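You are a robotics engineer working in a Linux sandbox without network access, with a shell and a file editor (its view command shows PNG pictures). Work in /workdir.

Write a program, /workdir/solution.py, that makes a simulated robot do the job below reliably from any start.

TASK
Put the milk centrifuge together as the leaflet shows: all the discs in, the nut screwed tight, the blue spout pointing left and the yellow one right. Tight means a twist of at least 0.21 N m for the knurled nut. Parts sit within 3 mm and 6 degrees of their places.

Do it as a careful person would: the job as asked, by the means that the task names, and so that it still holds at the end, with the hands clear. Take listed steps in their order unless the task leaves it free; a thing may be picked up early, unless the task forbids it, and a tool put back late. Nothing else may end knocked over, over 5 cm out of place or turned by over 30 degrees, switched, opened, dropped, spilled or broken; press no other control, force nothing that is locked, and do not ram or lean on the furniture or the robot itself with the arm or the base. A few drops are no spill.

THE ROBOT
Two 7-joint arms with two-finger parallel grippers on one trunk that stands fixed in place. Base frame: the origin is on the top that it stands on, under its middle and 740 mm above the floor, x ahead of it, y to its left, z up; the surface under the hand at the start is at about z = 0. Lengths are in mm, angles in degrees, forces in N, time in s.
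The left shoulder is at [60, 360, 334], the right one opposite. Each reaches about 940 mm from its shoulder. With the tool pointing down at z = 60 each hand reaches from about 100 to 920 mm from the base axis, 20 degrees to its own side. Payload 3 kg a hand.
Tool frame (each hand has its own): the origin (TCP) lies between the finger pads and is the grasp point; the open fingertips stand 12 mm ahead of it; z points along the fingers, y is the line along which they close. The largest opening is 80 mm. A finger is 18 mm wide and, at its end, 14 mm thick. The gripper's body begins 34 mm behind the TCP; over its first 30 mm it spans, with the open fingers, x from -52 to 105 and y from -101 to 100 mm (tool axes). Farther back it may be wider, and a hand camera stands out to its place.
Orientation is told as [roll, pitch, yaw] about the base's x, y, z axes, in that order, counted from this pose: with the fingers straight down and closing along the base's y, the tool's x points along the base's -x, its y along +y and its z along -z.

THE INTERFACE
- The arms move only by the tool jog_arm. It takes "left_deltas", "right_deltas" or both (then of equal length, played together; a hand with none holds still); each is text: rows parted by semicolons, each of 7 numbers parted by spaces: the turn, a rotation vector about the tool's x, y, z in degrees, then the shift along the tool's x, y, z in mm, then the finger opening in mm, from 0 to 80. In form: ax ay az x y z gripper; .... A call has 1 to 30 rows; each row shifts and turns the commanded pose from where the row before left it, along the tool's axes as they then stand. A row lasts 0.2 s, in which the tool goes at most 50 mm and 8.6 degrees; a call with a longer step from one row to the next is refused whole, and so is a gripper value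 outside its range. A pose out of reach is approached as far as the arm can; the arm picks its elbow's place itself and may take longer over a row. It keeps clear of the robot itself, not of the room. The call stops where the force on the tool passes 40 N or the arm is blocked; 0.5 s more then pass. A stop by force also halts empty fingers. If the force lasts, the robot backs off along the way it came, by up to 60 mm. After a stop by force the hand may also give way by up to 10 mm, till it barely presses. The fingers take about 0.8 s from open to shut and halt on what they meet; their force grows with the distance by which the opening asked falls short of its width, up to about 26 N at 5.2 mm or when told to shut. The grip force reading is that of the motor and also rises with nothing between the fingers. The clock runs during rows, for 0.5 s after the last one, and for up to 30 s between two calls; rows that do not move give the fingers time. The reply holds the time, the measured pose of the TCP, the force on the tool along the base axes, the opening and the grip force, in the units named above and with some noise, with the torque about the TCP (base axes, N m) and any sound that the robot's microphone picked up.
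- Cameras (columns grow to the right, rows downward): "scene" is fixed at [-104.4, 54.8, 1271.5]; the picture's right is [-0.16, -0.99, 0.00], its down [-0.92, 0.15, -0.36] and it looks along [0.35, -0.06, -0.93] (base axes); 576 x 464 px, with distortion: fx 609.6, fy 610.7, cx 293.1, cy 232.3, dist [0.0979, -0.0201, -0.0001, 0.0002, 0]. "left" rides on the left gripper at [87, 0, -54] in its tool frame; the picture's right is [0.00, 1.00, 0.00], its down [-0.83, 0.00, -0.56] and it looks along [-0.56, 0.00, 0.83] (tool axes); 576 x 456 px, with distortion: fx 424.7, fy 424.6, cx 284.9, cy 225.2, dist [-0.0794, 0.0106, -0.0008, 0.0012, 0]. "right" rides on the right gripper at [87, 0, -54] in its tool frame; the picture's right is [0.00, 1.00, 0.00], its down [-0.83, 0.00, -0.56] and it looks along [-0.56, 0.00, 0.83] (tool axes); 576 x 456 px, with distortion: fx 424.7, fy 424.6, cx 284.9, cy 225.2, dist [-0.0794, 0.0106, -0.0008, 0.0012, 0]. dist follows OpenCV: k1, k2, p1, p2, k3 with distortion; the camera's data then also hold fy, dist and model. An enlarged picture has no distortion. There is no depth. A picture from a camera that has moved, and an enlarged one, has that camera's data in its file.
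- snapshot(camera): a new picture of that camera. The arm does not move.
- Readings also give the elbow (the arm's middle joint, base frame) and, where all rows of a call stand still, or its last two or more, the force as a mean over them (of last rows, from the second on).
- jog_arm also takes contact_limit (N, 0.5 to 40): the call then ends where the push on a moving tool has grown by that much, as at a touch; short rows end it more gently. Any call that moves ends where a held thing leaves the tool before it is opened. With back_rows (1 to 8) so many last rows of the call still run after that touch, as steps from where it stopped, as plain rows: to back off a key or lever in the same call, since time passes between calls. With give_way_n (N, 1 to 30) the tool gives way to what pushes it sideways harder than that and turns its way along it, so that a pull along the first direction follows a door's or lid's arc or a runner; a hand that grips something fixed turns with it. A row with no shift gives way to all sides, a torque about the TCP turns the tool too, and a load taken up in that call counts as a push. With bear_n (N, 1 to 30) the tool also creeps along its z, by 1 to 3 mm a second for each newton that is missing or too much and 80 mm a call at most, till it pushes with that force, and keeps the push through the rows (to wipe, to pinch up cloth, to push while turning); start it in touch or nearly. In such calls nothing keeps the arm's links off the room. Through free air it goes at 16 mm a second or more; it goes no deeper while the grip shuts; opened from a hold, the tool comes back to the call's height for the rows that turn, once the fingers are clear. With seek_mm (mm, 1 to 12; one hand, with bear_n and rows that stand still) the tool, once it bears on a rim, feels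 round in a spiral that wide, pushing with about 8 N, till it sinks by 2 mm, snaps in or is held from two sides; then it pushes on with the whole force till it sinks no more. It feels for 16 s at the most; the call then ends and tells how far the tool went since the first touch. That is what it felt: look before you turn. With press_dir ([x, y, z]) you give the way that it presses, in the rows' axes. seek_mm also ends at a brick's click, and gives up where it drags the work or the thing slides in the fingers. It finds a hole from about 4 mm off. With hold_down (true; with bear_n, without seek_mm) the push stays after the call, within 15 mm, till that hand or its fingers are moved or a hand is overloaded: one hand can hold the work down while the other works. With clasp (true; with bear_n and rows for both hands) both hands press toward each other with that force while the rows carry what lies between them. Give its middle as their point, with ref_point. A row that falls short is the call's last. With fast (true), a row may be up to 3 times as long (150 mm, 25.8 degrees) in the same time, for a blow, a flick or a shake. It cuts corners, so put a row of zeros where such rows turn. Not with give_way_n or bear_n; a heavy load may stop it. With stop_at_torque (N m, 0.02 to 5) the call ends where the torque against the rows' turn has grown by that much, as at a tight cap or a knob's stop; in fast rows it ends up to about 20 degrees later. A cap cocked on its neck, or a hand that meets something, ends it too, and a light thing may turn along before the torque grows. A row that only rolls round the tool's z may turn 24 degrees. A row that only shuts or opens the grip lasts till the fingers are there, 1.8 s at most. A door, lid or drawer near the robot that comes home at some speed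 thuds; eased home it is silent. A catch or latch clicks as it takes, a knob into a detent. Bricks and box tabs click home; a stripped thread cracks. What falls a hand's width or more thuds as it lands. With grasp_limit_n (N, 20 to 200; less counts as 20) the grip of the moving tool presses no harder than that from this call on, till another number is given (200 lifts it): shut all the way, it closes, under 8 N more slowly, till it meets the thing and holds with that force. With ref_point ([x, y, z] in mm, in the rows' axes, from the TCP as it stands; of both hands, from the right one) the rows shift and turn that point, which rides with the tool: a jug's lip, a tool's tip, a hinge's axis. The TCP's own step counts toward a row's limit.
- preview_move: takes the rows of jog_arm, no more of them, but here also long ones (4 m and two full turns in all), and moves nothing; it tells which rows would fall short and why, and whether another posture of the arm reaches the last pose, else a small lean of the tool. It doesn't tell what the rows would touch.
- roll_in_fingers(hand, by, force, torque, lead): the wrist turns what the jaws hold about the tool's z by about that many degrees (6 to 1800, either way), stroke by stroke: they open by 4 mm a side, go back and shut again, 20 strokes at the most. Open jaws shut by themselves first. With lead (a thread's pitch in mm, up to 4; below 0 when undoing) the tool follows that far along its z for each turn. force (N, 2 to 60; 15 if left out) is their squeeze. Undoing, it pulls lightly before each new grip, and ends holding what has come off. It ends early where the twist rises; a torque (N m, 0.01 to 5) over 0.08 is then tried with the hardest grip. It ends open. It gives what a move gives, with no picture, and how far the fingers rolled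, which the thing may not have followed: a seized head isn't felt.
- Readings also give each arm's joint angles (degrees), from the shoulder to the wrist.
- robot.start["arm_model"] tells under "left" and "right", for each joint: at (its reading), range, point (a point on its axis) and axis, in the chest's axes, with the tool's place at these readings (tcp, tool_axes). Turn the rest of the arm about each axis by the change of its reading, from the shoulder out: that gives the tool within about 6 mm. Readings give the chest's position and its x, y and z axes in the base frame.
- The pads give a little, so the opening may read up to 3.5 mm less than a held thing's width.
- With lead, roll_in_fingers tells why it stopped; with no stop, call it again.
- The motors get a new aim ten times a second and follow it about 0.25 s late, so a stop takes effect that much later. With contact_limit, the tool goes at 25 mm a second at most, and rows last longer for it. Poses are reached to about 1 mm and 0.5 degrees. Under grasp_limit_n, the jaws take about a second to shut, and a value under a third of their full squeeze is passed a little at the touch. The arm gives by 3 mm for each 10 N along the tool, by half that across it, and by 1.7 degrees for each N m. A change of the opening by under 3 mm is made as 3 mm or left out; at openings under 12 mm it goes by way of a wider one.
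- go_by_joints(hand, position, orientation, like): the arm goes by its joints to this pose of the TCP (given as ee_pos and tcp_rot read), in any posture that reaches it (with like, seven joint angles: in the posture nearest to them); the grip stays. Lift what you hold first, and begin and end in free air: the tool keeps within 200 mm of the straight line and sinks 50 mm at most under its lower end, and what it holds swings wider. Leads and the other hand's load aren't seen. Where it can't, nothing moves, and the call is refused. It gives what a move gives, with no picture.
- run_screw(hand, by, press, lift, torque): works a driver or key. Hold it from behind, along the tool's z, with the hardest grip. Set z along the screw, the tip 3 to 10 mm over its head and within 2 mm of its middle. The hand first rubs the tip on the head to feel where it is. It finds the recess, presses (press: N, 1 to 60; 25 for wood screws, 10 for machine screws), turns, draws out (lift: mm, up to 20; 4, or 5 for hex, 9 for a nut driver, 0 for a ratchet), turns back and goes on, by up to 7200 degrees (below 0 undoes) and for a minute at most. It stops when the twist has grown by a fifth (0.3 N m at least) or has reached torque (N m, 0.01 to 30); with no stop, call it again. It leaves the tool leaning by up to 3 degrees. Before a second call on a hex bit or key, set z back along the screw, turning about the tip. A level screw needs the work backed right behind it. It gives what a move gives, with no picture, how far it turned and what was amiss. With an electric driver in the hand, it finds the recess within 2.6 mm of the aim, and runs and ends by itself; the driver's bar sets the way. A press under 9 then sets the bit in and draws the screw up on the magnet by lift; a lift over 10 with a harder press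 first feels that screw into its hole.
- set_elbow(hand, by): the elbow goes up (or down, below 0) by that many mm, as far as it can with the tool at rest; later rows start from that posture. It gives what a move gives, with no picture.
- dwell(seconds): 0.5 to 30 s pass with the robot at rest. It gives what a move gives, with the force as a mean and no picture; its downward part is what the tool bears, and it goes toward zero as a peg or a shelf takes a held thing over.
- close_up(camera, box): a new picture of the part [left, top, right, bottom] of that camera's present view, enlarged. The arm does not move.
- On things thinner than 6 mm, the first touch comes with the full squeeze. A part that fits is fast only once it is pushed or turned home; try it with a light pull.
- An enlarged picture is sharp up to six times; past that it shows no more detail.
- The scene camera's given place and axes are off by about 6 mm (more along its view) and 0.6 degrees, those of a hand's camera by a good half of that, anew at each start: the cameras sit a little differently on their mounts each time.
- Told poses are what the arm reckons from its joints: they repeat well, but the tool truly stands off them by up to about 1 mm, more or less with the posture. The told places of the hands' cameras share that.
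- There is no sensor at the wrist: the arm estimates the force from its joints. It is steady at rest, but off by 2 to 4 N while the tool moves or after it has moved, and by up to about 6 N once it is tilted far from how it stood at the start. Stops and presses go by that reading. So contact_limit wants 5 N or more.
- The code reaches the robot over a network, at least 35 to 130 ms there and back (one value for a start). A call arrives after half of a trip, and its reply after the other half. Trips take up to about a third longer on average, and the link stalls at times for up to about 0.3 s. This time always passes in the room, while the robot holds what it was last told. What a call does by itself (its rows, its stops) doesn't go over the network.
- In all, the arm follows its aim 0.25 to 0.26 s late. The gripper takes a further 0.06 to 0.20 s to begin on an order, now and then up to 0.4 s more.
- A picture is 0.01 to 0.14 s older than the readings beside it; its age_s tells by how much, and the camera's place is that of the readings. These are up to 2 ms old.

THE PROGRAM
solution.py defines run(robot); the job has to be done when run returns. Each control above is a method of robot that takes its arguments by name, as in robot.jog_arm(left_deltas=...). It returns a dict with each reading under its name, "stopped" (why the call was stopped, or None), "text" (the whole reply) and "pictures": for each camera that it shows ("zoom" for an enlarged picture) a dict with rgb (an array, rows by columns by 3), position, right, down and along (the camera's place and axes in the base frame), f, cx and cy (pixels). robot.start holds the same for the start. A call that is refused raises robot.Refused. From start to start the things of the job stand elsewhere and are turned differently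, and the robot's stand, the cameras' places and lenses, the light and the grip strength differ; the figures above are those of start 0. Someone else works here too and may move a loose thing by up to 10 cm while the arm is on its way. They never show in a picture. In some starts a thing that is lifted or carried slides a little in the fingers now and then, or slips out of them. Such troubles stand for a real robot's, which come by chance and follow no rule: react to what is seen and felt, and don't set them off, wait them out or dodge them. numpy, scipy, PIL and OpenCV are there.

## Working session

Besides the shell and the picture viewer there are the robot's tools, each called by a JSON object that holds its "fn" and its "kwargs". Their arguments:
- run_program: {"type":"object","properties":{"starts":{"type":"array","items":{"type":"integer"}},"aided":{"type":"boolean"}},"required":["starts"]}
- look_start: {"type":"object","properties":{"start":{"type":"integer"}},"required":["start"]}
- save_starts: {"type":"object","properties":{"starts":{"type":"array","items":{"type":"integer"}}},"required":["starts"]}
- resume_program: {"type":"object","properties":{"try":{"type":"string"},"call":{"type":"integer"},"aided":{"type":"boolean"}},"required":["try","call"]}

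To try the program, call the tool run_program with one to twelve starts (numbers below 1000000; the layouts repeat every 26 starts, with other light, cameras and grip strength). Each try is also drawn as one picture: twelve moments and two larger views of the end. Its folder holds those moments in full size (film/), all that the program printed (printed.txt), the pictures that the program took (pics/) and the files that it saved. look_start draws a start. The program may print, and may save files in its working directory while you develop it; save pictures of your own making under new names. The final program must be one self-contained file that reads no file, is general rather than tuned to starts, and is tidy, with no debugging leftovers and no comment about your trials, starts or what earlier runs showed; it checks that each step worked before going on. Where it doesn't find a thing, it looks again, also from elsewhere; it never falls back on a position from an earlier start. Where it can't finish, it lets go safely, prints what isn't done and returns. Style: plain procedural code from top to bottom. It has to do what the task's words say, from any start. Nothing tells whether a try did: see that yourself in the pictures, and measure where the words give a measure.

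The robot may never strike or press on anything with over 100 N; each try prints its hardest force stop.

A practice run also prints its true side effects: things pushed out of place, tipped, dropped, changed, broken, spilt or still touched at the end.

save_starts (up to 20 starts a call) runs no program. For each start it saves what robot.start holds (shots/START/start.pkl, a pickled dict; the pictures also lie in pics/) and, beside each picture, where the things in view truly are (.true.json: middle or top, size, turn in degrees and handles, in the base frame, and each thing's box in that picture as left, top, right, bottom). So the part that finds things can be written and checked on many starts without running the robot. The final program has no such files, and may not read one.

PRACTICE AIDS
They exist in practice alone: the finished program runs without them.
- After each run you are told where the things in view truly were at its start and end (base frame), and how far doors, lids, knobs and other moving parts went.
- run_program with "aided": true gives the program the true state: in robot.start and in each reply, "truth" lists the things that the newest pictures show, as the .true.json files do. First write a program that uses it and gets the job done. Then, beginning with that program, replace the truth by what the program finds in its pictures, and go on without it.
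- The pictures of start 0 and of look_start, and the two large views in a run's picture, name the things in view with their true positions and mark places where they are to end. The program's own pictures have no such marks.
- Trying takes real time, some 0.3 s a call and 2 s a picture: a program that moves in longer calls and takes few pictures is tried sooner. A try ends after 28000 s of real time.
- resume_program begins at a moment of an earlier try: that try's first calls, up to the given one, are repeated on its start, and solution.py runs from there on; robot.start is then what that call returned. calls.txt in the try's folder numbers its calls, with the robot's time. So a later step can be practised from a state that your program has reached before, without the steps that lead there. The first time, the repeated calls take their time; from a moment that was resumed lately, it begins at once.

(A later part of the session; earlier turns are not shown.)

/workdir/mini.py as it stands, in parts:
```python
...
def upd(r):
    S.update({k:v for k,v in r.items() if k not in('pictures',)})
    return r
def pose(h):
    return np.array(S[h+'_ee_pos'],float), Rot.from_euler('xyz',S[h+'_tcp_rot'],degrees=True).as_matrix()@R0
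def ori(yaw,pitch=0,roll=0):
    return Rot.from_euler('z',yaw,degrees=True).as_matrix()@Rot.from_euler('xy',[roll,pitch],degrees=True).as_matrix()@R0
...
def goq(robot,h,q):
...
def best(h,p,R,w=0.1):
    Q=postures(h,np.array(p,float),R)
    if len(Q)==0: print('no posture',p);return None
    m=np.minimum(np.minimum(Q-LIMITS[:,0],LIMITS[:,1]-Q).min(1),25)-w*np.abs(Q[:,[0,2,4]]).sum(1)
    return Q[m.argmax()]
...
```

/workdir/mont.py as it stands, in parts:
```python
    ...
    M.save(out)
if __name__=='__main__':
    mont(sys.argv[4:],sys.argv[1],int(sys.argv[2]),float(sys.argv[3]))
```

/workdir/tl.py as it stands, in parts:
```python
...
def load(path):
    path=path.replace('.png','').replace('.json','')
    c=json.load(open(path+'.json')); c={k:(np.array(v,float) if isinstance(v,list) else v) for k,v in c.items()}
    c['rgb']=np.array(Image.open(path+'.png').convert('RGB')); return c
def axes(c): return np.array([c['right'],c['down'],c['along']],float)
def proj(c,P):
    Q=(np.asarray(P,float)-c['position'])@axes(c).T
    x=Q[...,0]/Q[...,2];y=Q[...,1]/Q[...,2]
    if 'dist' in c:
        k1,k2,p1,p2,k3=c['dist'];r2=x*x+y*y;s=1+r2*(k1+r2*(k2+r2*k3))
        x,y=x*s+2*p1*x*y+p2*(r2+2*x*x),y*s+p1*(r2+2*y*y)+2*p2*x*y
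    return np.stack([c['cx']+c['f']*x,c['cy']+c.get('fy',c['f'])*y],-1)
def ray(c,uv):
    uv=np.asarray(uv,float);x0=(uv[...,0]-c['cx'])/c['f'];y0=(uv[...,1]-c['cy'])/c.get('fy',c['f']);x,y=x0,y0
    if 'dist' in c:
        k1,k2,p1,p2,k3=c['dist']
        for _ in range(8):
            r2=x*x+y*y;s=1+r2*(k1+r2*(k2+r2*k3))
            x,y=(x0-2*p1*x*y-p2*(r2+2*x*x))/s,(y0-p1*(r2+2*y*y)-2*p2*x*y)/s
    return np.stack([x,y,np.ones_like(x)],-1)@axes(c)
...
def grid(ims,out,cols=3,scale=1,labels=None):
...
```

View /workdir/v/a.png

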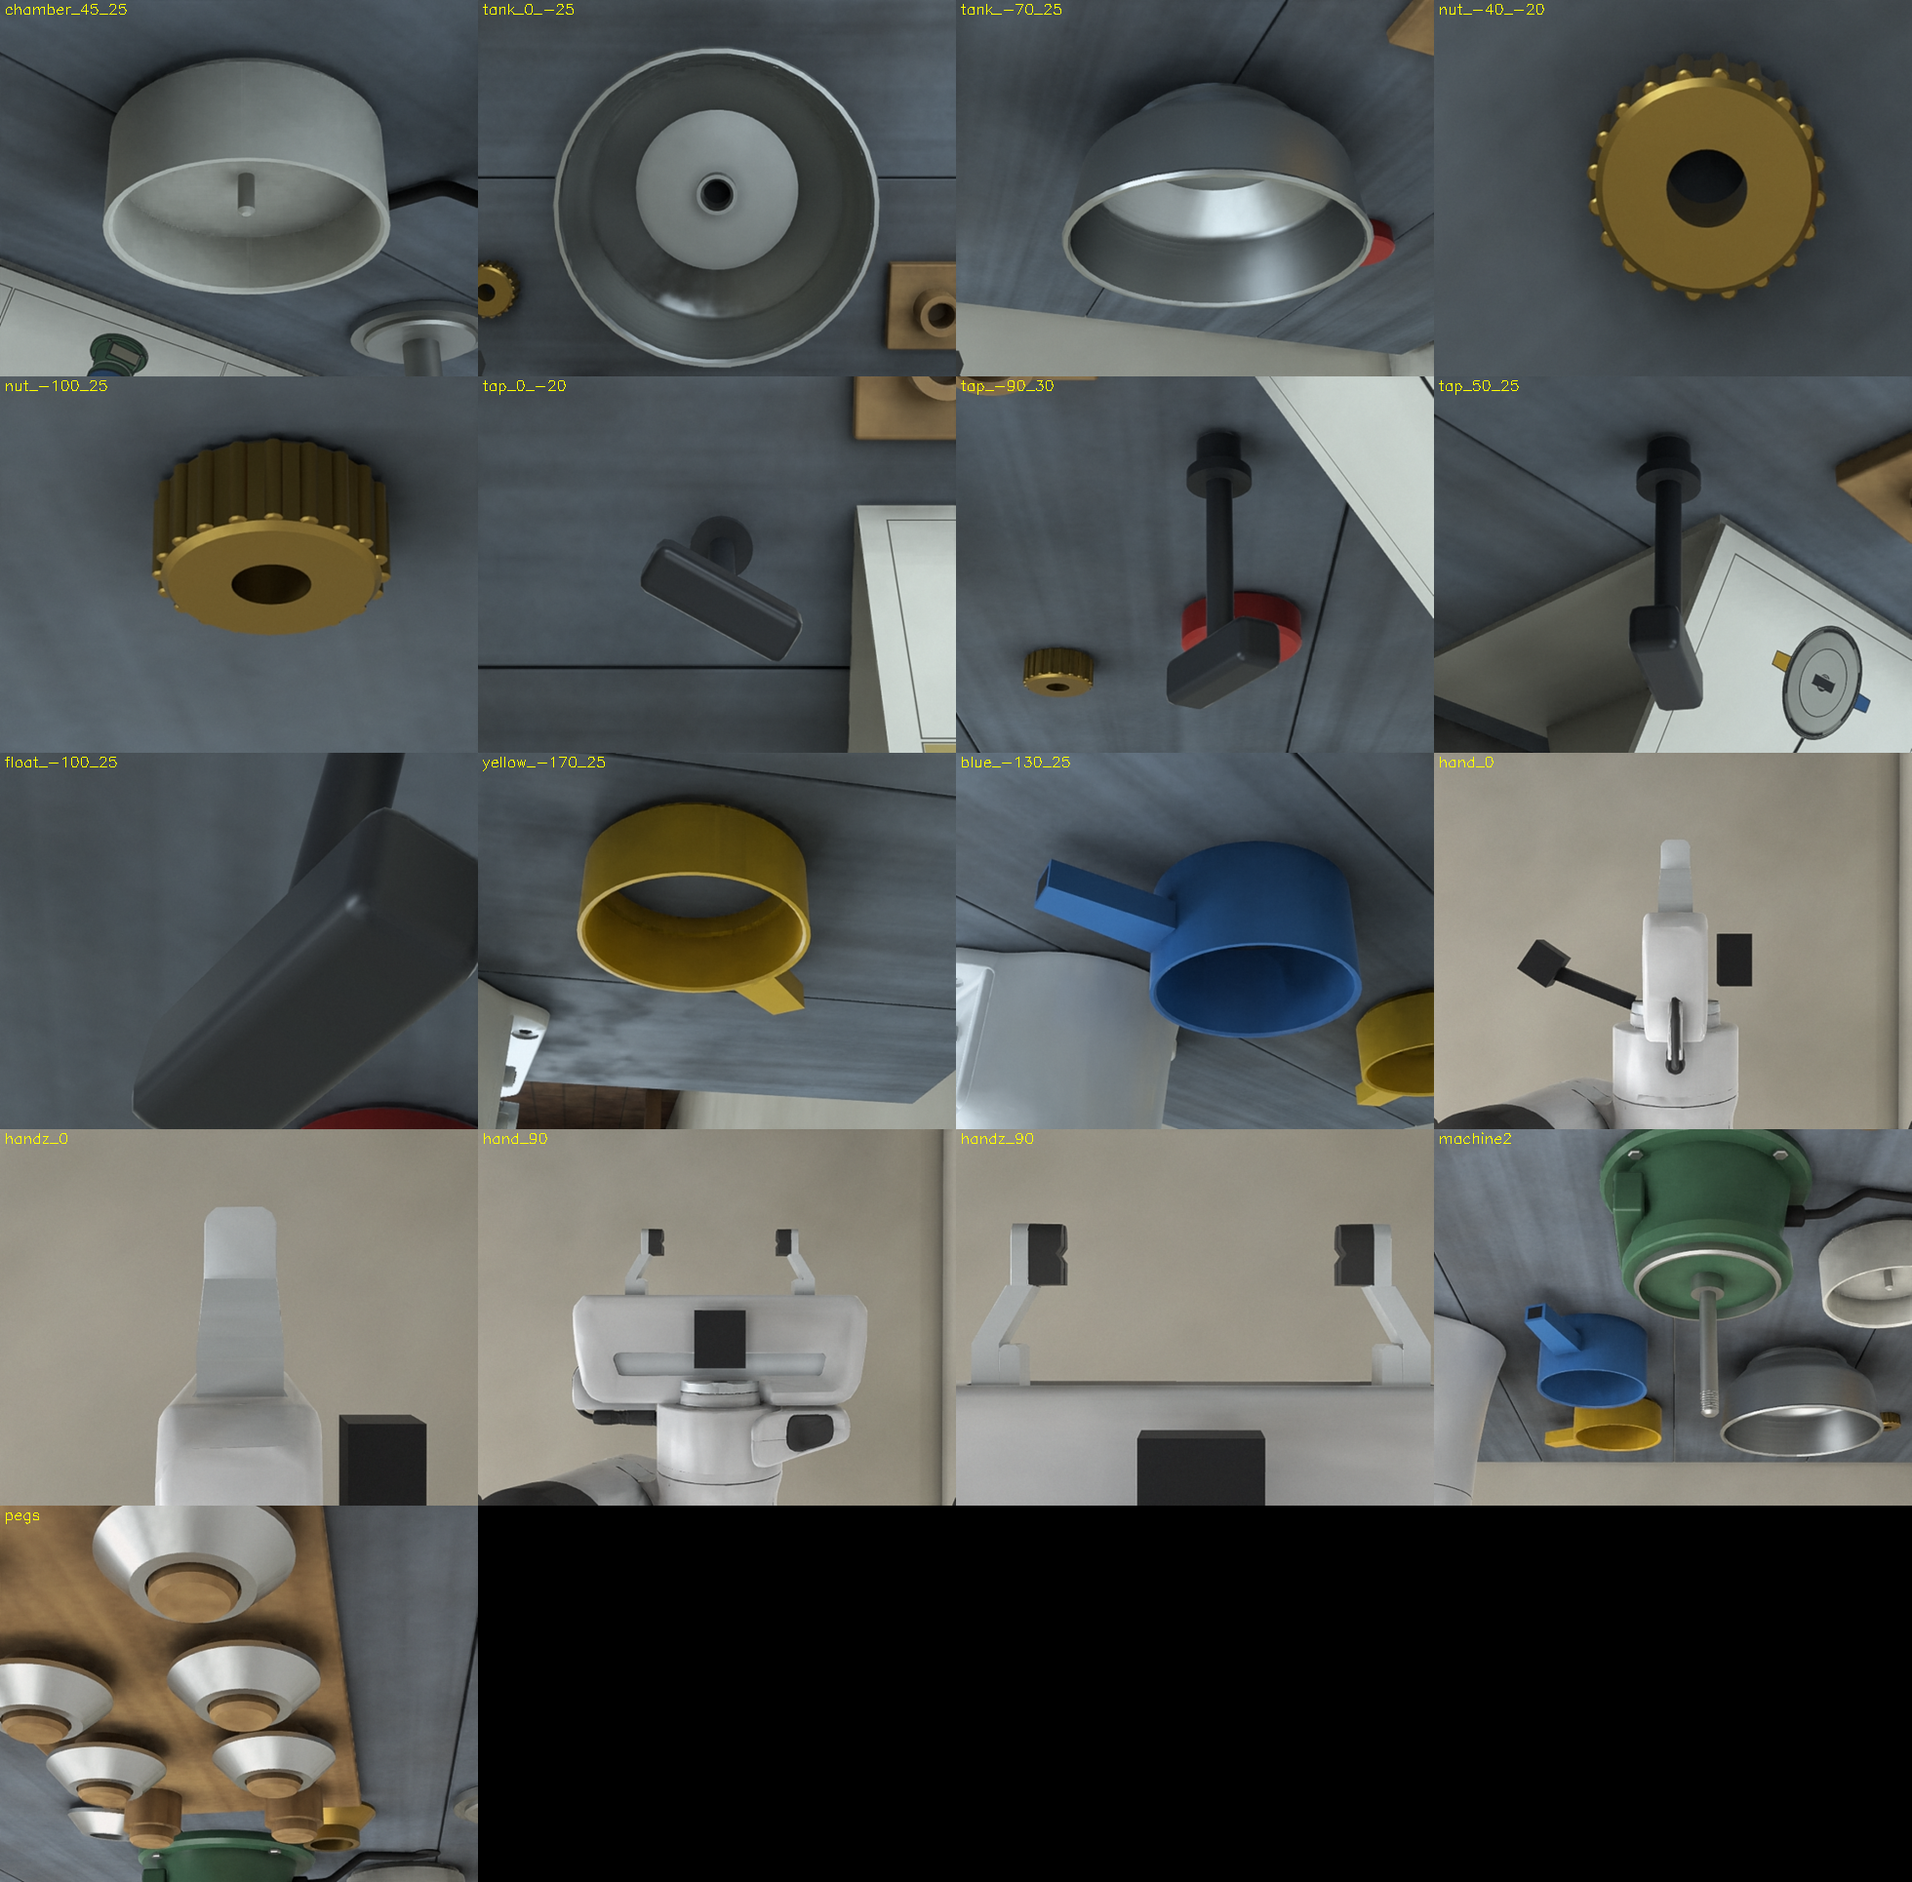

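```bash
cd /workdir; cat >> tl.py <<'EOF'
from scipy.spatial.transform import Rotation as Rot
def grads(c,s=1.0):
    I=cv2.GaussianBlur(np.sqrt(c['rgb'].astype(np.float32)+8)*12,(0,0),s)
    return cv2.Sobel(I,cv2.CV_32F,1,0,scale=1/8),cv2.Sobel(I,cv2.CV_32F,0,1,scale=1/8)
def samp(I,uv):
    sh=uv.shape[:-1];n=int(np.prod(sh));W=1024;pad=(-n)%W
    u=np.concatenate([uv.reshape(-1,2),np.zeros((pad,2))]).astype(np.float32).reshape(-1,W,2)
    o=cv2.remap(I,u,None,cv2.INTER_LINEAR)
    return o.reshape((-1,)+I.shape[2:])[:n].reshape(sh+I.shape[2:])
def circ(xy,r,z,n=90):
    a=np.linspace(0,2*np.pi,n,endpoint=False);r=np.asarray(r,float)[...,None];z=np.asarray(z,float)[...,None]
    P=np.stack(np.broadcast_arrays(xy[0]+r*np.cos(a),xy[1]+r*np.sin(a),z),-1)
    T=np.stack([-np.sin(a),np.cos(a),0*a],-1)
    return P,T
def cscore(c,g,xy,r,z,n=90,cap=8):
    P,T=circ(xy,r,z,n);uv=proj(c,P);t=proj(c,P+0.1*T)-uv;t/=np.linalg.norm(t,axis=-1,keepdims=True)
    gn=samp(g[0],uv)*t[...,1:2]-samp(g[1],uv)*t[...,0:1];gt=samp(g[0],uv)*t[...,0:1]+samp(g[1],uv)*t[...,1:2]
    m=np.maximum(np.linalg.norm(gn,axis=-1)-2*np.linalg.norm(gt,axis=-1),0)
    return (m/(m+cap)).mean(-1)
def draw(c,xy,cs,scale=1):
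    im=c['rgb'].copy()
    if scale!=1: im=cv2.resize(im,None,fx=scale,fy=scale,interpolation=cv2.INTER_CUBIC)
    for r,z in cs:
        for u in (proj(c,circ(xy,r,z,60)[0])+0.5)*scale-0.5: 
            if 0<=u[0]<im.shape[1]-1 and 0<=u[1]<im.shape[0]-1: im[int(round(u[1])),int(round(u[0]))]=(0,255,0)
    return im
EOF
python3 - <<'EOF'
from tl import *
import pickle
from scipy.optimize import minimize
SH=pickle.load(open('runs/005_start0/shots.pkl','rb'))
def tri(cs,uvs):
    A=np.zeros((3,3));b=np.zeros(3)
    for c,uv in zip(cs,uvs):
        d=ray(c,uv);d/=np.linalg.norm(d);M=np.eye(3)-np.outer(d,d);A+=M;b+=M@c['position']
    return np.linalg.solve(A,b)
cs=[SH[f'calz_right_{i}'] for i in (0,3,4)]
print(tri(cs,[(296,314),(871-576,299),(1424-1152,311)]),tri(cs,[(295,191),(871-576,238),(1424-1152,152)]))
xy=(291,-98)
for i in range(7):
    c=SH[f'calz_right_{i}'];g=grads(c,2)
    bestv=[]
    for dx in np.arange(-8,8.1,1):
      for dy in np.arange(-8,8.1,1):
        R,Z=np.meshgrid(np.arange(40,48,1.),np.arange(70,100,2.))
        s=cscore(c,g,(xy[0]+dx,xy[1]+dy),R,Z,40);k=np.unravel_index(s.argmax(),s.shape);bestv.append((s.max().round(2),xy[0]+dx,xy[1]+dy,R[k],Z[k]))
    print(i,np.array(max(bestv)))
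EOF
```

```text
[306.33567066 -98.18816551 154.3247295 ] [307.34390467 -98.05301063  76.09147403]
0 [  0.54 298.   -98.    41.    86.  ]
1 [   0.4  299.  -106.    40.    88. ]
2 [ 2.90e-01  2.99e+02 -9.00e+01  4.30e+01  9.20e+01]
3 [  0.55 299.   -98.    41.    94.  ]
4 [   0.55  299.   -103.     40.     84.  ]
5 [ 2.80e-01  2.99e+02 -9.50e+01  4.30e+01  9.80e+01]
6 [ 2.00e-01  2.99e+02 -1.04e+02  4.20e+01  7.00e+01]
```

```bash
cd /workdir; cat >> tl.py <<'EOF'
def peaks(views,xy,rr,zz,step=0.25,s=1.0,n=90,top=14,xys=None):
    R,Z=np.meshgrid(np.arange(rr[0],rr[1],step),np.arange(zz[0],zz[1],step))
    S=0
    for k,c in enumerate(views):
        g=grads(c,s);S=S+np.concatenate([cscore(c,g,xy if xys is None else xys[k],R[i:i+20],Z[i:i+20],n) for i in range(0,len(R),20)])/len(views)
    from scipy.ndimage import maximum_filter
    m=(S==maximum_filter(S,size=(int(1.5/step)|1,int(0.8/step)|1)))
    idx=np.argsort(-S[m])[:top]
    return [(float(R[m][i].round(2)),float(Z[m][i].round(2)),round(float(S[m][i]),2)) for i in idx],S
def corrected(c,x):
    """x: shift and turn of the camera in its own axes"""
    A=axes(c);d=dict(c);d['position']=c['position']+np.array(x[:3])@A
    A2=Rot.from_rotvec(x[3:6],degrees=True).as_matrix().T@A
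    d['right'],d['down'],d['along']=A2;return d
def edgepts(c,g,xy,r,z,w=4,n=90,thr=3):
    P,T=circ(xy,r,z,n);uv=proj(c,P);t=proj(c,P+0.1*T)-uv;t/=np.linalg.norm(t,axis=-1,keepdims=True);nr=np.stack([t[:,1],-t[:,0]],-1)
    o=np.arange(-w,w+.01,0.25);U=uv[:,None]+o[None,:,None]*nr[:,None]
    m=np.linalg.norm(samp(g[0],U)*nr[:,None,0:1]+samp(g[1],U)*nr[:,None,1:2],axis=-1)
    k=m.argmax(1);ok=(k>0)&(k<len(o)-1)&(m.max(1)>thr)
    return np.linspace(0,2*np.pi,n,endpoint=False)[ok],U[np.arange(n),k][ok],nr[ok]
EOF
python3 - <<'EOF'
from tl import *
import pickle
SH=pickle.load(open('runs/005_start0/shots.pkl','rb'))
cs=[SH[f'calz_right_{i}'] for i in (0,3,4)]
for c in cs:
    print(peaks([c],(307,-98),(3,70),(0,160),0.5,1.2,top=10)[0])
grid([SH[f'calz_{h}_{i}']['rgb'] for h in ('right',) for i in (1,2,5,6)],'v/a.png',2)
EOF
```

```text
[(41.0, 75.5, 0.7), (41.5, 75.0, 0.66), (40.5, 75.5, 0.62), (44.0, 73.5, 0.61), (44.5, 73.5, 0.61), (43.5, 71.0, 0.6), (41.5, 77.5, 0.57), (44.0, 71.0, 0.57), (42.0, 77.5, 0.57), (43.0, 71.5, 0.56)]
[(41.5, 71.5, 0.73), (42.0, 70.5, 0.72), (45.0, 68.5, 0.64), (44.5, 63.0, 0.61), (41.0, 72.5, 0.61), (42.0, 77.0, 0.61), (44.5, 69.0, 0.6), (44.0, 63.5, 0.59), (42.5, 76.5, 0.59), (42.5, 69.0, 0.58)]
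[(41.0, 74.0, 0.61), (41.5, 73.5, 0.58), (43.5, 71.0, 0.56), (42.0, 75.0, 0.55), (44.0, 71.0, 0.54), (44.5, 72.5, 0.54), (43.0, 71.0, 0.53), (41.5, 75.0, 0.52), (42.5, 75.0, 0.5), (40.5, 74.0, 0.5)]
```

View /workdir/v/a.png

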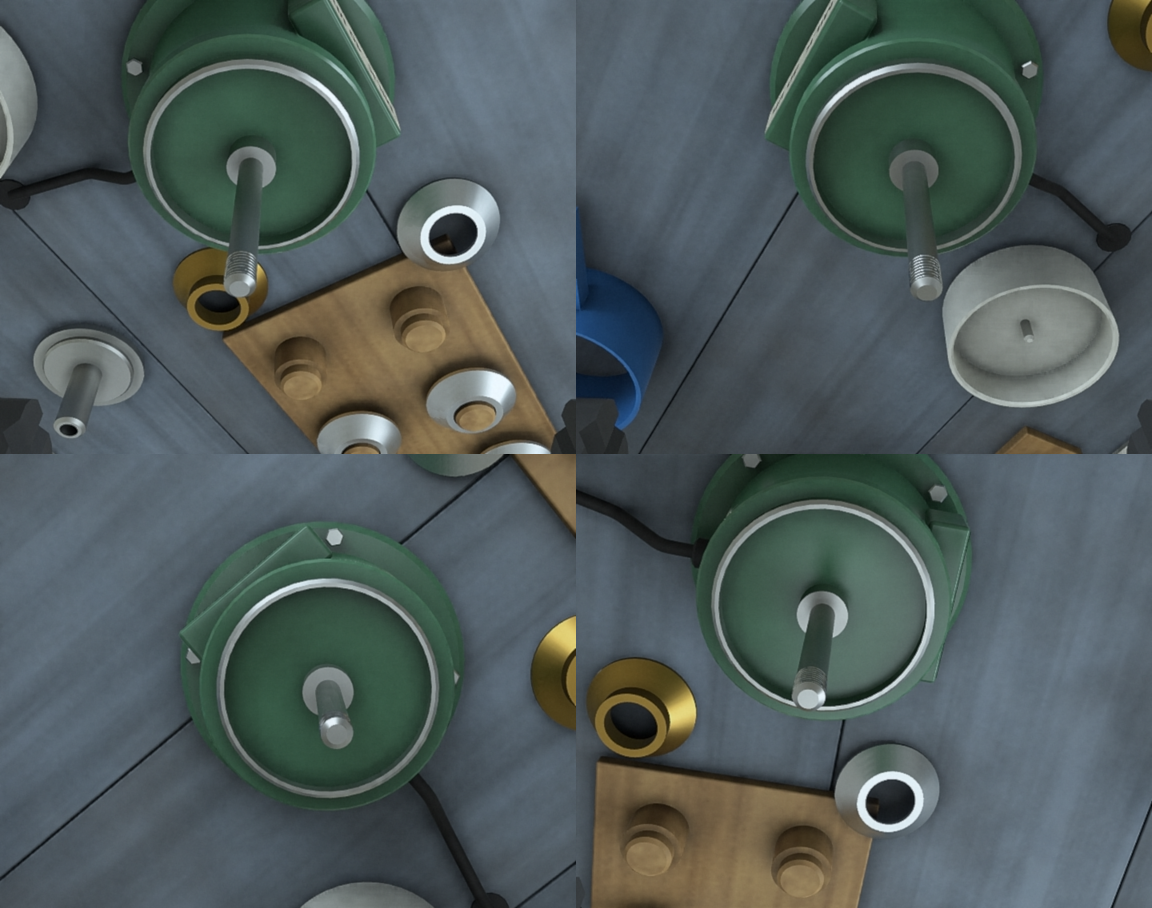

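```bash
cd /workdir; cat > ba0.py <<'EOF'
from tl import *
import pickle
from scipy.optimize import least_squares
np.set_printoptions(precision=2,suppress=True,linewidth=150)
SH=pickle.load(open('runs/005_start0/shots.pkl','rb'))
cs=[SH[f'calz_right_{i}'] for i in range(7)]
tip=[(296.5,315),(238,288),(927-576,291),(871.5-576,299),(1424-1152,312),(336,736-454),(808-576,699-454)]
col=[(295,191),(251,167),(913-576,169),(871-576,238),(1424-1152,152),(328,692-454),(822-576,613-454)]
def res(x):
    return np.concatenate([(proj(corrected(c,x[:6]),[[x[6],x[7],x[8]],[x[6],x[7],x[9]]])-np.array([t,k])).ravel() for c,t,k in zip(cs,tip,col)]+[x[:3]/3,x[3:6]/0.3])
o=least_squares(res,[0,0,0,0,0,0,307,-98,154,76]);print(o.x,o.fun)
X=o.x
print(peaks([corrected(c,X[:6]) for c in cs],X[6:8],(2,70),(0,160),0.4,1.0,top=24)[0])
EOF
python3 ba0.py
```

```text
[  -2.1     3.65    0.51   -0.03   -0.11    0.06  309.35 -100.63  157.75   80.73] [-0.91  0.7  -0.37 -0.39  1.17 -0.44 -0.32 -0.7  -0.41  0.72  0.26  0.61 -0.13  1.92  0.01 -0.4  -1.22 -0.91  0.14 -0.4   1.41 -1.84  0.22 -0.31
  0.07 -0.26 -0.16  1.89 -0.7   1.22  0.17 -0.1  -0.38  0.22]
[(40.8, 78.8, 0.73), (44.0, 76.8, 0.63), (10.0, 81.6, 0.56), (42.4, 79.2, 0.51), (42.4, 74.4, 0.48), (41.2, 71.6, 0.39), (5.2, 156.0, 0.38), (3.2, 158.0, 0.32), (51.6, 70.4, 0.3), (4.8, 81.6, 0.3), (50.4, 72.0, 0.28), (52.0, 66.4, 0.27), (52.0, 64.0, 0.26), (50.0, 57.6, 0.25), (46.8, 63.2, 0.24), (48.8, 53.6, 0.23), (48.4, 52.4, 0.23), (47.6, 60.4, 0.22), (47.2, 59.2, 0.22), (48.0, 62.0, 0.22), (50.0, 65.6, 0.21), (51.2, 54.4, 0.21), (48.8, 64.0, 0.21), (50.4, 53.6, 0.2)]
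```

```bash
cd /workdir; cat > ba1.py <<'EOF'
from tl import *
import pickle
from scipy.optimize import least_squares
np.set_printoptions(precision=2,suppress=True,linewidth=150)
SH=pickle.load(open('runs/005_start0/shots.pkl','rb'))
CS=np.array([(40.8,78.8),(44,76.8),(10,81.6),(5.1,156),(3.2,158)])
def search(c,xy,CS,span=8,step=0.5,s=1.2):
    g=grads(c,s);best=(0,)
    for dx in np.arange(-span,span+.01,step):
        for dy in np.arange(-span,span+.01,step):
            v=cscore(c,g,(xy[0]+dx,xy[1]+dy),CS[:,0],CS[:,1],40).mean()
            if v>best[0]: best=(v,xy[0]+dx,xy[1]+dy)
    return best
if __name__=='__main__':
  out={}
  for h,x0 in (('right',[-2.1,3.65,0.5,0,0,0]),('left',[0]*6)):
    cs=[SH[f'calz_{h}_{i}'] for i in range(7)]
    X=np.concatenate([x0,[309.3,-100.6],CS[:,1],CS[:,0]])
    for it in range(3):
        obs=[]
        C=np.stack([X[13:18],X[8:13]],1)
        for c in cs:
            cc=corrected(c,X[:6]);b=search(cc,X[6:8],C,8 if it==0 else 1,0.5 if it==0 else 0.2);g=grads(c,1)
            for k,(r,z) in enumerate(C):
                a,u,nr=edgepts(cc,g,b[1:],r,z,2.5 if it==0 else 1.5,60,4);obs.append((c,k,a,u,nr))
        def res(x):
            return np.concatenate([((proj(corrected(c,x[:6]),np.stack([x[6]+x[13+k]*np.cos(a),x[7]+x[13+k]*np.sin(a),x[8+k]+0*a],-1))-u)*nr).sum(1) for c,k,a,u,nr in obs]+[x[:3]/1,x[3:6]/0.1])
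        o=least_squares(res,X,loss='soft_l1',f_scale=0.7);X=o.x;print(h,X,np.abs(o.fun).mean())
    out[h]=X
  pickle.dump(out,open('cal0.pkl','wb'))
EOF
python3 ba1.py
```

```text
right [  -2.49    3.37   -2.25   -0.14   -0.03   -0.19  309.52 -100.62   78.88   76.95   81.93  156.77  158.82   41.19   44.34   10.08    5.09    3.24] 0.41260364602800526
right [  -2.48    3.44   -2.4    -0.13   -0.03   -0.2   309.52 -100.61   78.84   77.05   81.9   156.85  158.83   41.21   44.39   10.09    5.08    3.23] 0.3390843314982785
right [  -2.47    3.41   -2.3    -0.13   -0.03   -0.2   309.51 -100.61   78.84   77.09   81.89  156.8   158.79   41.2    44.39   10.09    5.07    3.23] 0.3247084679028188
left [  -0.32   -0.16    0.72   -0.07   -0.04   -0.17  309.58 -100.77   78.43   76.44   81.42  156.05  158.23   41.21   44.36   10.07    5.08    3.22] 0.3775729372264497
left [  -0.28   -0.21    1.22   -0.08   -0.05   -0.17  309.54 -100.77   78.55   76.71   81.52  156.04  158.13   41.13   44.3    10.06    5.08    3.22] 0.3164377896767389
left [  -0.29   -0.19    1.13   -0.07   -0.05   -0.16  309.53 -100.78   78.55   76.72   81.52  156.08  158.16   41.14   44.32   10.06    5.08    3.22] 0.31492105593863845
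```

```bash
cd /workdir; cat > prof.py <<'EOF'
from tl import *
import pickle,sys
from ba1 import search
CAL=pickle.load(open('cal0.pkl','rb'))
SH=pickle.load(open('runs/005_start0/shots.pkl','rb'));S6=pickle.load(open('runs/006_start0/shots.pkl','rb'))
def V(h,*cs): return [corrected(c,CAL[h][:6]) for c in cs]
parts={
'base':(V('left',SH['base_-30_-20'],SH['base_-30_25']),(509,10),[(36,6),(6,56)],38,58),
'brass':(V('left',SH['brass_-50_-20'],SH['brass_-50_25']),(397,-3),[(17.5,22),(13.5,22)],31,24),
'disc':(V('left',SH['discp_-60_-20'],S6['pegs']),(381,231),[(17.5,31.5),(13.5,31.5)],31,38),
'hood':(V('left',SH['hood_0_-20'],SH['hood_0_25']),(558,218),[(5.5,52),(20,52)],38,54),
'cone':(V('left',SH['cone_0_-20'],SH['cone_0_25']),(534,328),[(10.5,48),(28,2)],30,50),
'ring':(V('left',SH['ring_0_-20'],SH['ring_0_25']),(609,452),[(35.5,7),(30.5,7)],37,10),
'chamber':(V('right',SH['chamber_0_-20'],S6['chamber_45_25']),(445,-184),[(48.5,41),(45.5,41)],50,44),
'tank':(V('right',S6['tank_0_-25'],S6['tank_-70_25']),(466,-422),[(75,71),(72.5,71)],77,74),
'nut':(V('right',S6['nut_-40_-20'],S6['nut_-100_25']),(536,-556),[(5.3,13),(14,13)],19,16),
'float':(V('right',SH['float_-50_-20']),(616,-504),[(25,15)],27,18),
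'yellow':(V('right',SH['yellow_-130_-20'],S6['yellow_-170_25']),(227,-523),[(48.5,37),(45.5,37)],50,40),
'blue':(V('right',S6['blue_-130_25']),(217,-339),[(48.5,51),(45.5,51)],50,54),
}
ims=[]
for n in sys.argv[1:]:
    vs,xy,CS,R,H=parts[n];CS=np.array(CS)
    xys=[]
    for c in vs:
        b=search(c,xy,CS,8,0.5,2);b=search(c,b[1:],CS,0.6,0.1,1);xys.append(b[1:])
    print(n,np.round(xys,1).tolist())
    for m in ([np.mean(xys,0)]*len(vs),xys):
        pk=peaks(vs,xy,(2,R),(-1,H),0.2,1.0,top=14,xys=m)[0];print('  ',pk)
EOF
python3 prof.py base brass disc hood cone ring chamber tank nut float yellow blue
```

```text
base [[508.7, 8.9], [508.6, 9.1]]
   [(5.4, 55.8, 0.78), (35.8, 6.0, 0.64), (29.4, 8.6, 0.45), (27.8, 10.0, 0.43), (9.4, 53.6, 0.38), (29.6, 6.6, 0.35), (7.4, 55.8, 0.33), (4.8, 51.0, 0.32), (28.2, 7.6, 0.3), (6.4, 51.8, 0.29), (28.8, 10.8, 0.27), (36.8, 2.0, 0.25), (35.8, 1.2, 0.24), (9.4, 10.0, 0.24)]
   [(5.4, 55.8, 0.77), (35.8, 6.2, 0.63), (29.4, 8.6, 0.44), (27.8, 10.0, 0.42), (29.6, 6.6, 0.37), (9.6, 53.8, 0.36), (4.8, 51.0, 0.34), (28.2, 7.6, 0.33), (7.4, 55.8, 0.31), (28.0, 11.6, 0.29), (7.4, 54.8, 0.28), (6.2, 51.8, 0.28), (36.8, 2.0, 0.25), (35.8, 1.2, 0.25)]
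brass [[396.4, -3.7], [396.4, -3.1]]
   [(13.6, 22.0, 0.66), (18.0, 22.0, 0.51), (28.8, 2.6, 0.42), (17.8, 13.4, 0.27), (13.8, 10.4, 0.26), (28.6, 0.2, 0.23), (12.8, 17.8, 0.21), (18.4, 18.4, 0.21), (16.8, 8.2, 0.2), (16.4, 12.2, 0.2), (11.6, 12.4, 0.18), (15.4, 9.2, 0.18), (17.4, 19.2, 0.18), (14.4, 19.0, 0.17)]
   [(13.6, 22.0, 0.7), (17.8, 22.0, 0.56), (28.8, 2.8, 0.46), (18.0, 13.8, 0.29), (13.8, 10.6, 0.25), (18.6, 18.6, 0.24), (13.0, 18.0, 0.23), (16.2, 12.2, 0.22), (17.0, 8.2, 0.21), (17.6, 19.2, 0.19), (14.2, 19.0, 0.19), (11.8, 12.4, 0.19), (15.6, 9.2, 0.18), (12.4, 15.2, 0.17)]
disc [[380.8, 229.9], [381.1, 230.6]]
   [(13.6, 31.4, 0.6), (12.8, 34.2, 0.58), (17.8, 31.6, 0.49), (28.8, 20.4, 0.45), (13.0, 28.6, 0.35), (10.6, 35.8, 0.34), (12.2, 30.4, 0.33), (28.6, 17.8, 0.29), (13.0, 37.0, 0.27), (16.8, 35.8, 0.23), (16.2, 32.8, 0.22), (11.4, 32.8, 0.2), (11.8, 22.8, 0.19), (18.8, 14.0, 0.17)]
   [(13.6, 31.4, 0.6), (12.8, 34.2, 0.57), (18.0, 31.4, 0.48), (28.8, 20.2, 0.45), (29.0, 18.6, 0.36), (10.6, 35.8, 0.33), (12.4, 28.6, 0.3), (13.4, 37.4, 0.25), (12.0, 36.6, 0.23), (16.2, 33.0, 0.22), (16.6, 35.8, 0.22), (11.0, 33.0, 0.21), (12.2, 22.6, 0.2), (18.4, 14.4, 0.17)]
hood [[557.7, 216.9], [557.8, 216.9]]
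   [(5.4, 51.8, 0.81), (20.8, 51.8, 0.52), (35.8, 29.8, 0.49), (22.0, 51.0, 0.43), (5.2, 49.0, 0.4), (21.8, 41.8, 0.33), (20.4, 40.8, 0.23), (4.6, 47.0, 0.22), (5.8, 46.6, 0.22), (22.4, 46.6, 0.21), (2.2, 39.6, 0.2), (2.6, 50.2, 0.19), (23.4, 43.0, 0.18), (7.2, 42.4, 0.18)]
   [(5.4, 51.8, 0.81), (20.8, 51.8, 0.52), (35.8, 29.8, 0.49), (22.0, 51.0, 0.43), (21.8, 41.8, 0.33), (20.4, 40.8, 0.23), (22.4, 46.8, 0.21), (6.0, 46.4, 0.21), (4.6, 47.0, 0.21), (2.0, 39.6, 0.21), (22.0, 43.4, 0.2), (2.6, 50.2, 0.19), (7.2, 42.4, 0.18), (23.6, 43.0, 0.18)]
cone [[534.0, 326.9], [534.2, 327.1]]
   [(10.0, 47.4, 0.54), (28.0, -0.0, 0.47), (27.8, 1.6, 0.41), (10.0, 46.4, 0.39), (13.2, 46.0, 0.25), (11.6, 46.2, 0.25), (9.6, 43.4, 0.23), (17.0, 12.8, 0.22), (11.6, 47.6, 0.22), (11.8, 45.0, 0.18), (12.2, 49.4, 0.18), (12.0, 38.8, 0.15), (12.8, 42.2, 0.13), (7.6, 35.0, 0.12)]
   [(10.0, 47.4, 0.64), (28.0, -0.0, 0.47), (27.8, 1.6, 0.45), (13.2, 46.0, 0.28), (11.6, 47.4, 0.27), (11.6, 46.4, 0.26), (17.0, 12.8, 0.23), (9.4, 43.0, 0.21), (10.6, 44.0, 0.19), (12.2, 49.4, 0.17), (11.8, 45.0, 0.16), (10.6, 49.8, 0.16), (12.0, 39.4, 0.15), (12.8, 42.6, 0.13)]
ring [[608.1, 451.1], [609.0, 451.6]]
   [(29.8, 7.2, 0.5), (35.2, 7.2, 0.45), (29.8, 1.2, 0.33), (35.6, 4.0, 0.27), (30.8, 8.2, 0.26), (29.4, 3.0, 0.26), (35.4, 1.2, 0.24), (36.4, 2.0, 0.23), (32.6, -1.0, 0.2), (30.6, 4.0, 0.2), (28.4, 6.2, 0.18), (30.2, 9.8, 0.18), (31.0, 9.8, 0.17), (32.4, 9.4, 0.17)]
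   [(35.4, 7.0, 0.49), (30.0, 7.0, 0.44), (29.6, 8.8, 0.31), (29.8, 1.2, 0.27), (29.6, 2.8, 0.27), (29.2, 4.6, 0.25), (28.6, 1.8, 0.23), (35.0, 0.6, 0.23), (30.6, 9.8, 0.22), (35.2, 4.0, 0.22), (34.0, 9.8, 0.21), (36.8, 2.0, 0.21), (28.2, 8.0, 0.19), (33.0, -1.0, 0.19)]
chamber [[445.1, -184.4], [445.7, -183.0]]
   [(48.2, 41.6, 0.52), (44.8, 40.4, 0.39), (48.8, 38.6, 0.35), (46.0, 41.6, 0.34), (45.6, 43.0, 0.33), (48.6, 6.0, 0.29), (43.4, 43.8, 0.24), (48.4, 1.0, 0.21), (48.6, 35.8, 0.2), (2.6, 28.8, 0.2), (48.8, 12.0, 0.2), (2.0, 31.6, 0.19), (49.0, 15.2, 0.19), (49.0, 16.2, 0.19)]
   [(48.4, 41.2, 0.65), (45.2, 40.2, 0.52), (49.0, 38.2, 0.39), (46.4, 41.2, 0.34), (45.4, 43.0, 0.33), (48.4, 5.2, 0.3), (46.6, 39.6, 0.3), (44.0, 43.6, 0.26), (3.2, 32.0, 0.23), (48.2, 0.4, 0.21), (48.8, 14.6, 0.21), (48.8, 16.0, 0.21), (45.0, 18.4, 0.21), (48.8, 30.6, 0.2)]
tank [[474.6, -426.9], [474.5, -426.8]]
   [(73.8, 71.4, 0.51), (73.8, 73.8, 0.49), (8.2, 32.6, 0.46), (8.6, 29.4, 0.44), (72.0, 73.8, 0.4), (76.0, 72.8, 0.34), (44.2, 18.2, 0.34), (10.6, 30.8, 0.32), (8.0, 24.4, 0.32), (6.8, 19.8, 0.31), (9.6, 23.2, 0.3), (44.6, 11.0, 0.3), (8.6, 41.2, 0.29), (7.0, 18.0, 0.28)]
   [(73.8, 71.4, 0.5), (73.8, 73.8, 0.49), (8.2, 32.6, 0.45), (8.6, 29.4, 0.44), (72.0, 73.8, 0.41), (44.2, 18.2, 0.33), (8.0, 24.2, 0.32), (10.6, 30.8, 0.32), (9.8, 30.8, 0.32), (9.6, 23.0, 0.3), (6.8, 19.8, 0.3), (44.6, 11.2, 0.3), (76.8, 70.8, 0.28), (9.4, 18.8, 0.28)]
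nut [[534.2, -557.7], [533.8, -560.1]]
   [(5.4, 13.6, 0.41), (15.0, 12.8, 0.26), (4.2, 12.8, 0.23), (13.8, 13.6, 0.22), (4.0, 14.6, 0.21), (6.4, 13.0, 0.18), (6.6, 14.6, 0.17), (4.4, 8.0, 0.16), (13.8, 11.8, 0.16), (16.0, 12.4, 0.16), (17.0, 0.6, 0.15), (4.0, 5.6, 0.15), (15.2, 8.0, 0.14), (15.2, 14.6, 0.14)]
   [(5.4, 13.0, 0.75), (13.8, 13.0, 0.43), (14.8, 12.0, 0.35), (14.6, 10.4, 0.2), (15.2, 13.8, 0.16), (4.2, 7.4, 0.16), (16.0, 11.6, 0.14), (15.4, 7.2, 0.13), (3.6, 4.6, 0.13), (14.0, 7.8, 0.13), (2.6, 11.2, 0.12), (17.4, 0.2, 0.12), (16.2, 6.8, 0.12), (16.0, -0.8, 0.12)]
float [[615.7, -504.8]]
   [(4.0, 15.0, 0.56), (24.8, 15.0, 0.51), (6.2, 17.0, 0.41), (22.8, 17.2, 0.35), (2.8, 9.0, 0.28), (24.6, 11.6, 0.28), (25.4, 8.8, 0.27), (5.0, 11.2, 0.27), (3.6, 5.6, 0.26), (25.0, 4.8, 0.2), (23.2, 3.8, 0.1), (3.0, 2.8, 0.09), (2.6, 1.0, 0.09), (22.6, -0.8, 0.09)]
   [(4.0, 15.0, 0.56), (24.8, 15.0, 0.51), (6.2, 17.0, 0.41), (22.8, 17.2, 0.35), (2.8, 9.0, 0.28), (24.6, 11.6, 0.28), (25.4, 8.8, 0.27), (5.0, 11.2, 0.27), (3.6, 5.6, 0.26), (25.0, 4.8, 0.2), (23.2, 3.8, 0.1), (3.0, 2.8, 0.09), (2.6, 1.0, 0.09), (22.6, -0.8, 0.09)]
yellow [[227.0, -523.4], [226.2, -523.7]]
   [(48.4, 37.6, 0.63), (45.0, 36.4, 0.6), (48.8, 34.6, 0.49), (46.6, 35.8, 0.46), (46.4, 37.6, 0.46), (41.6, -0.8, 0.33), (49.2, 22.0, 0.29), (46.0, 2.6, 0.28), (49.2, 6.2, 0.28), (47.0, 28.8, 0.24), (45.6, 5.8, 0.24), (46.2, -1.0, 0.23), (45.4, 8.4, 0.23), (49.8, 2.6, 0.23)]
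   [(48.4, 37.4, 0.67), (45.2, 36.2, 0.63), (46.4, 37.4, 0.51), (48.8, 34.4, 0.48), (46.6, 35.6, 0.48), (41.4, -1.0, 0.35), (48.8, 23.8, 0.29), (49.0, 22.8, 0.29), (49.0, 5.8, 0.29), (46.0, 2.2, 0.26), (45.2, 8.4, 0.25), (45.6, 5.8, 0.24), (45.0, 10.2, 0.23), (49.2, 1.8, 0.23)]
blue [[216.8, -340.7]]
   [(45.2, 50.4, 0.63), (47.6, 52.2, 0.52), (48.6, 51.4, 0.5), (2.0, 23.6, 0.27), (48.6, 48.6, 0.25), (48.2, -1.0, 0.25), (2.0, 25.2, 0.2), (38.6, 46.4, 0.18), (38.6, 45.2, 0.18), (37.0, 44.2, 0.18), (36.2, 43.6, 0.18), (36.2, 45.0, 0.18), (34.8, 44.2, 0.18), (33.2, 43.2, 0.17)]
   [(45.2, 50.4, 0.63), (47.6, 52.2, 0.52), (48.6, 51.4, 0.5), (2.0, 23.6, 0.27), (48.6, 48.6, 0.25), (48.2, -1.0, 0.25), (2.0, 25.2, 0.2), (38.6, 46.4, 0.18), (38.6, 45.2, 0.18), (37.0, 44.2, 0.18), (36.2, 43.6, 0.18), (36.2, 45.0, 0.18), (34.8, 44.2, 0.18), (33.2, 43.2, 0.17)]
```

```bash
cd /workdir; cat >> mini.py <<'EOF'
def prev(robot,h,p1,R1):
    p,R=pose(h)
    rv=Rot.from_matrix(R.T@R1).as_rotvec(degrees=True);d=R.T@(np.array(p1,float)-p)
    return robot.preview_move(**{h+'_deltas':' '.join('%.3f'%v for v in [*rv,*d,80])})['text']
EOF
cat kin.py mini.py > solution.py; cat >> solution.py <<'EOF'
def run(robot):
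    upd(robot.start)
    mid=np.array([0,-20,0,130,0,70,0.])
    out={}
    for h,o in (('left','right'),('right','left')):
        goq(robot,o,np.array([-70,-30,0,110,0,100,0.]))
        goq(robot,h,mid)
        for P in [(215,288),(194,282),(219,391),(144,215),(202,490),(249,401),(211,189),(290,416)]:
            line=''
            for yaw in range(-180,180,30):
                t=prev(robot,h,[*P,13],ori(yaw));out[h,P,yaw]=t
                line+=' %4s'%('ok' if 'fall short' not in t else '-' if 'no clear posture' in t else 'alt')
            print(h,P,line)
    import re
    for t in sorted({re.sub(r'-?[\d.]+','#',t) for t in out.values()}): print(t)
    pickle.dump(out,open('prev.pkl','wb'))
EOF
```

```text
(no output)
```

{"fn": "run_program", "kwargs": {"starts": [0]}}

```text
start 0: the program ran to its end; ended at 22 s after 196 calls; force stops 0; side effects: none; picture: runs/007_start0/film.png
truly, at the start (base frame, mm): bowl base middle [509.0, 10.0, 28.0], turned 114.0 degrees; rubber ring middle [609.0, 452.0, 4.0], turned 42.0 degrees; feed cone middle [534.0, 328.0, 24.0], turned -1.0 degrees; cone disc middle [215.0, 288.0, 7.0], turned 165.0 degrees; cone disc middle [299.0, 231.0, 25.0], turned -90.0 degrees; cone disc middle [299.0, 149.0, 25.0], turned -90.0 degrees; cone disc middle [259.0, 22.0, 11.0], turned 141.0 degrees; cone disc middle [381.0, 313.0, 25.0], turned -90.0 degrees; cone disc middle [381.0, 231.0, 25.0], turned -90.0 degrees; cone disc middle [381.0, 149.0, 25.0], turned -90.0 degrees; brass top disc middle [397.0, -3.0, 11.0], turned -42.0 degrees; bowl hood middle [558.0, 218.0, 26.0], turned -132.0 degrees; skim milk spout middle [207.0, -313.0, 26.0], turned -69.0 degrees; cream spout middle [205.0,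 -540.0, 19.0], turned -143.0 degrees; float chamber middle [445.0, -184.0, 21.0], turned -143.0 degrees; red float middle [616.0, -504.0, 8.0], turned 138.0 degrees
truly, at the end (base frame, mm): bowl base middle [509.0, 10.0, 28.0], turned 114.0 degrees; rubber ring middle [609.0, 452.0, 4.0], turned 42.0 degrees; feed cone middle [534.0, 328.0, 24.0], turned -1.0 degrees; cone disc middle [215.0, 288.0, 7.0], turned 165.0 degrees; cone disc middle [299.0, 231.0, 25.0], turned -90.0 degrees; cone disc middle [299.0, 149.0, 25.0], turned -90.0 degrees; cone disc middle [259.0, 22.0, 11.0], turned 141.0 degrees; cone disc middle [381.0, 313.0, 25.0], turned -90.0 degrees; cone disc middle [381.0, 231.0, 25.0], turned -90.0 degrees; cone disc middle [381.0, 149.0, 25.0], turned -90.0 degrees; brass top disc middle [397.0, -3.0, 11.0], turned -42.0 degrees; bowl hood middle [558.0, 218.0, 26.0], turned -132.0 degrees; skim milk spout middle [207.0, -313.0, 26.0], turned -69.0 degrees; cream spout middle [205.0, -540.0, 19.0], turned -143.0 degrees; float chamber middle [445.0, -184.0, 21.0], turned -143.0 degrees; red float middle [616.0, -504.0, 8.0], turned 138.0 degrees
e from here)
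left hand would fall short: row # (row #: joint # at its end (# is at the shoulder); short by # mm and # degrees; no clear posture reaches the last pose from here; it does with the tool turned by [#, #, #] degrees about the base axes)
left hand would fall short: row # (row #: joint #, # at its end (# is at the shoulder); short by # mm and # degrees; another posture of the arm reaches the last pose)
left hand would fall short: row # (row #: joint #, # at its end (# is at the shoulder); short by # mm and # degrees; no clear posture reaches the last pose from here; it does with the tool turned by [#, #, #] degrees about the base axes)
left hand would fall short: row # (row #: the arm would meet the robot's body; short by # mm and # degrees; another posture of the arm reaches the last pose)
left hand would fall short: row # (row #: the arm would meet the robot's body; short by # mm and # degrees; no clear posture reaches the last pose from here)
left hand would fall short: row # (row #: the arm would meet the robot's body; short by # mm and # degrees; no clear posture reaches the last pose from here; it does with the tool turned by [#, #, #] degrees about the base axes)
right hand would fall short: row # (row #: the arm is stretched; short by # mm and # degrees; no clear posture reaches the last pose from here; it does with the tool turned by [#, #, #] degrees about the base axes)
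right hand would fall short: row # (row #: the arm would meet the other arm; short by # mm and # degrees; another posture of the arm reaches the last pose)
right hand would fall short: row # (row #: the arm would meet the other arm; short by # mm and # degrees; no clear posture reaches the last pose from here)
right hand would fall short: row # (row #: the arm would meet the other arm; short by # mm and # degrees; no clear posture reaches the last pose from here; it does with the tool turned by [#, #, #] degrees about the base axes)
right hand would fall short: row # (row #: the arm would meet the robot's body; short by # mm and # degrees; another posture of the arm reaches the last pose)
right hand would fall short: row # (row #: the arm would meet the robot's body; short by # mm and # degrees; no clear posture reaches the last pose from here)
right hand would fall short: row # (row #: the arm would meet the robot's body; short by # mm and # degrees; no clear posture reaches the last pose from here; it does with the tool turned by [#, #, #] degrees about the base axes)
```

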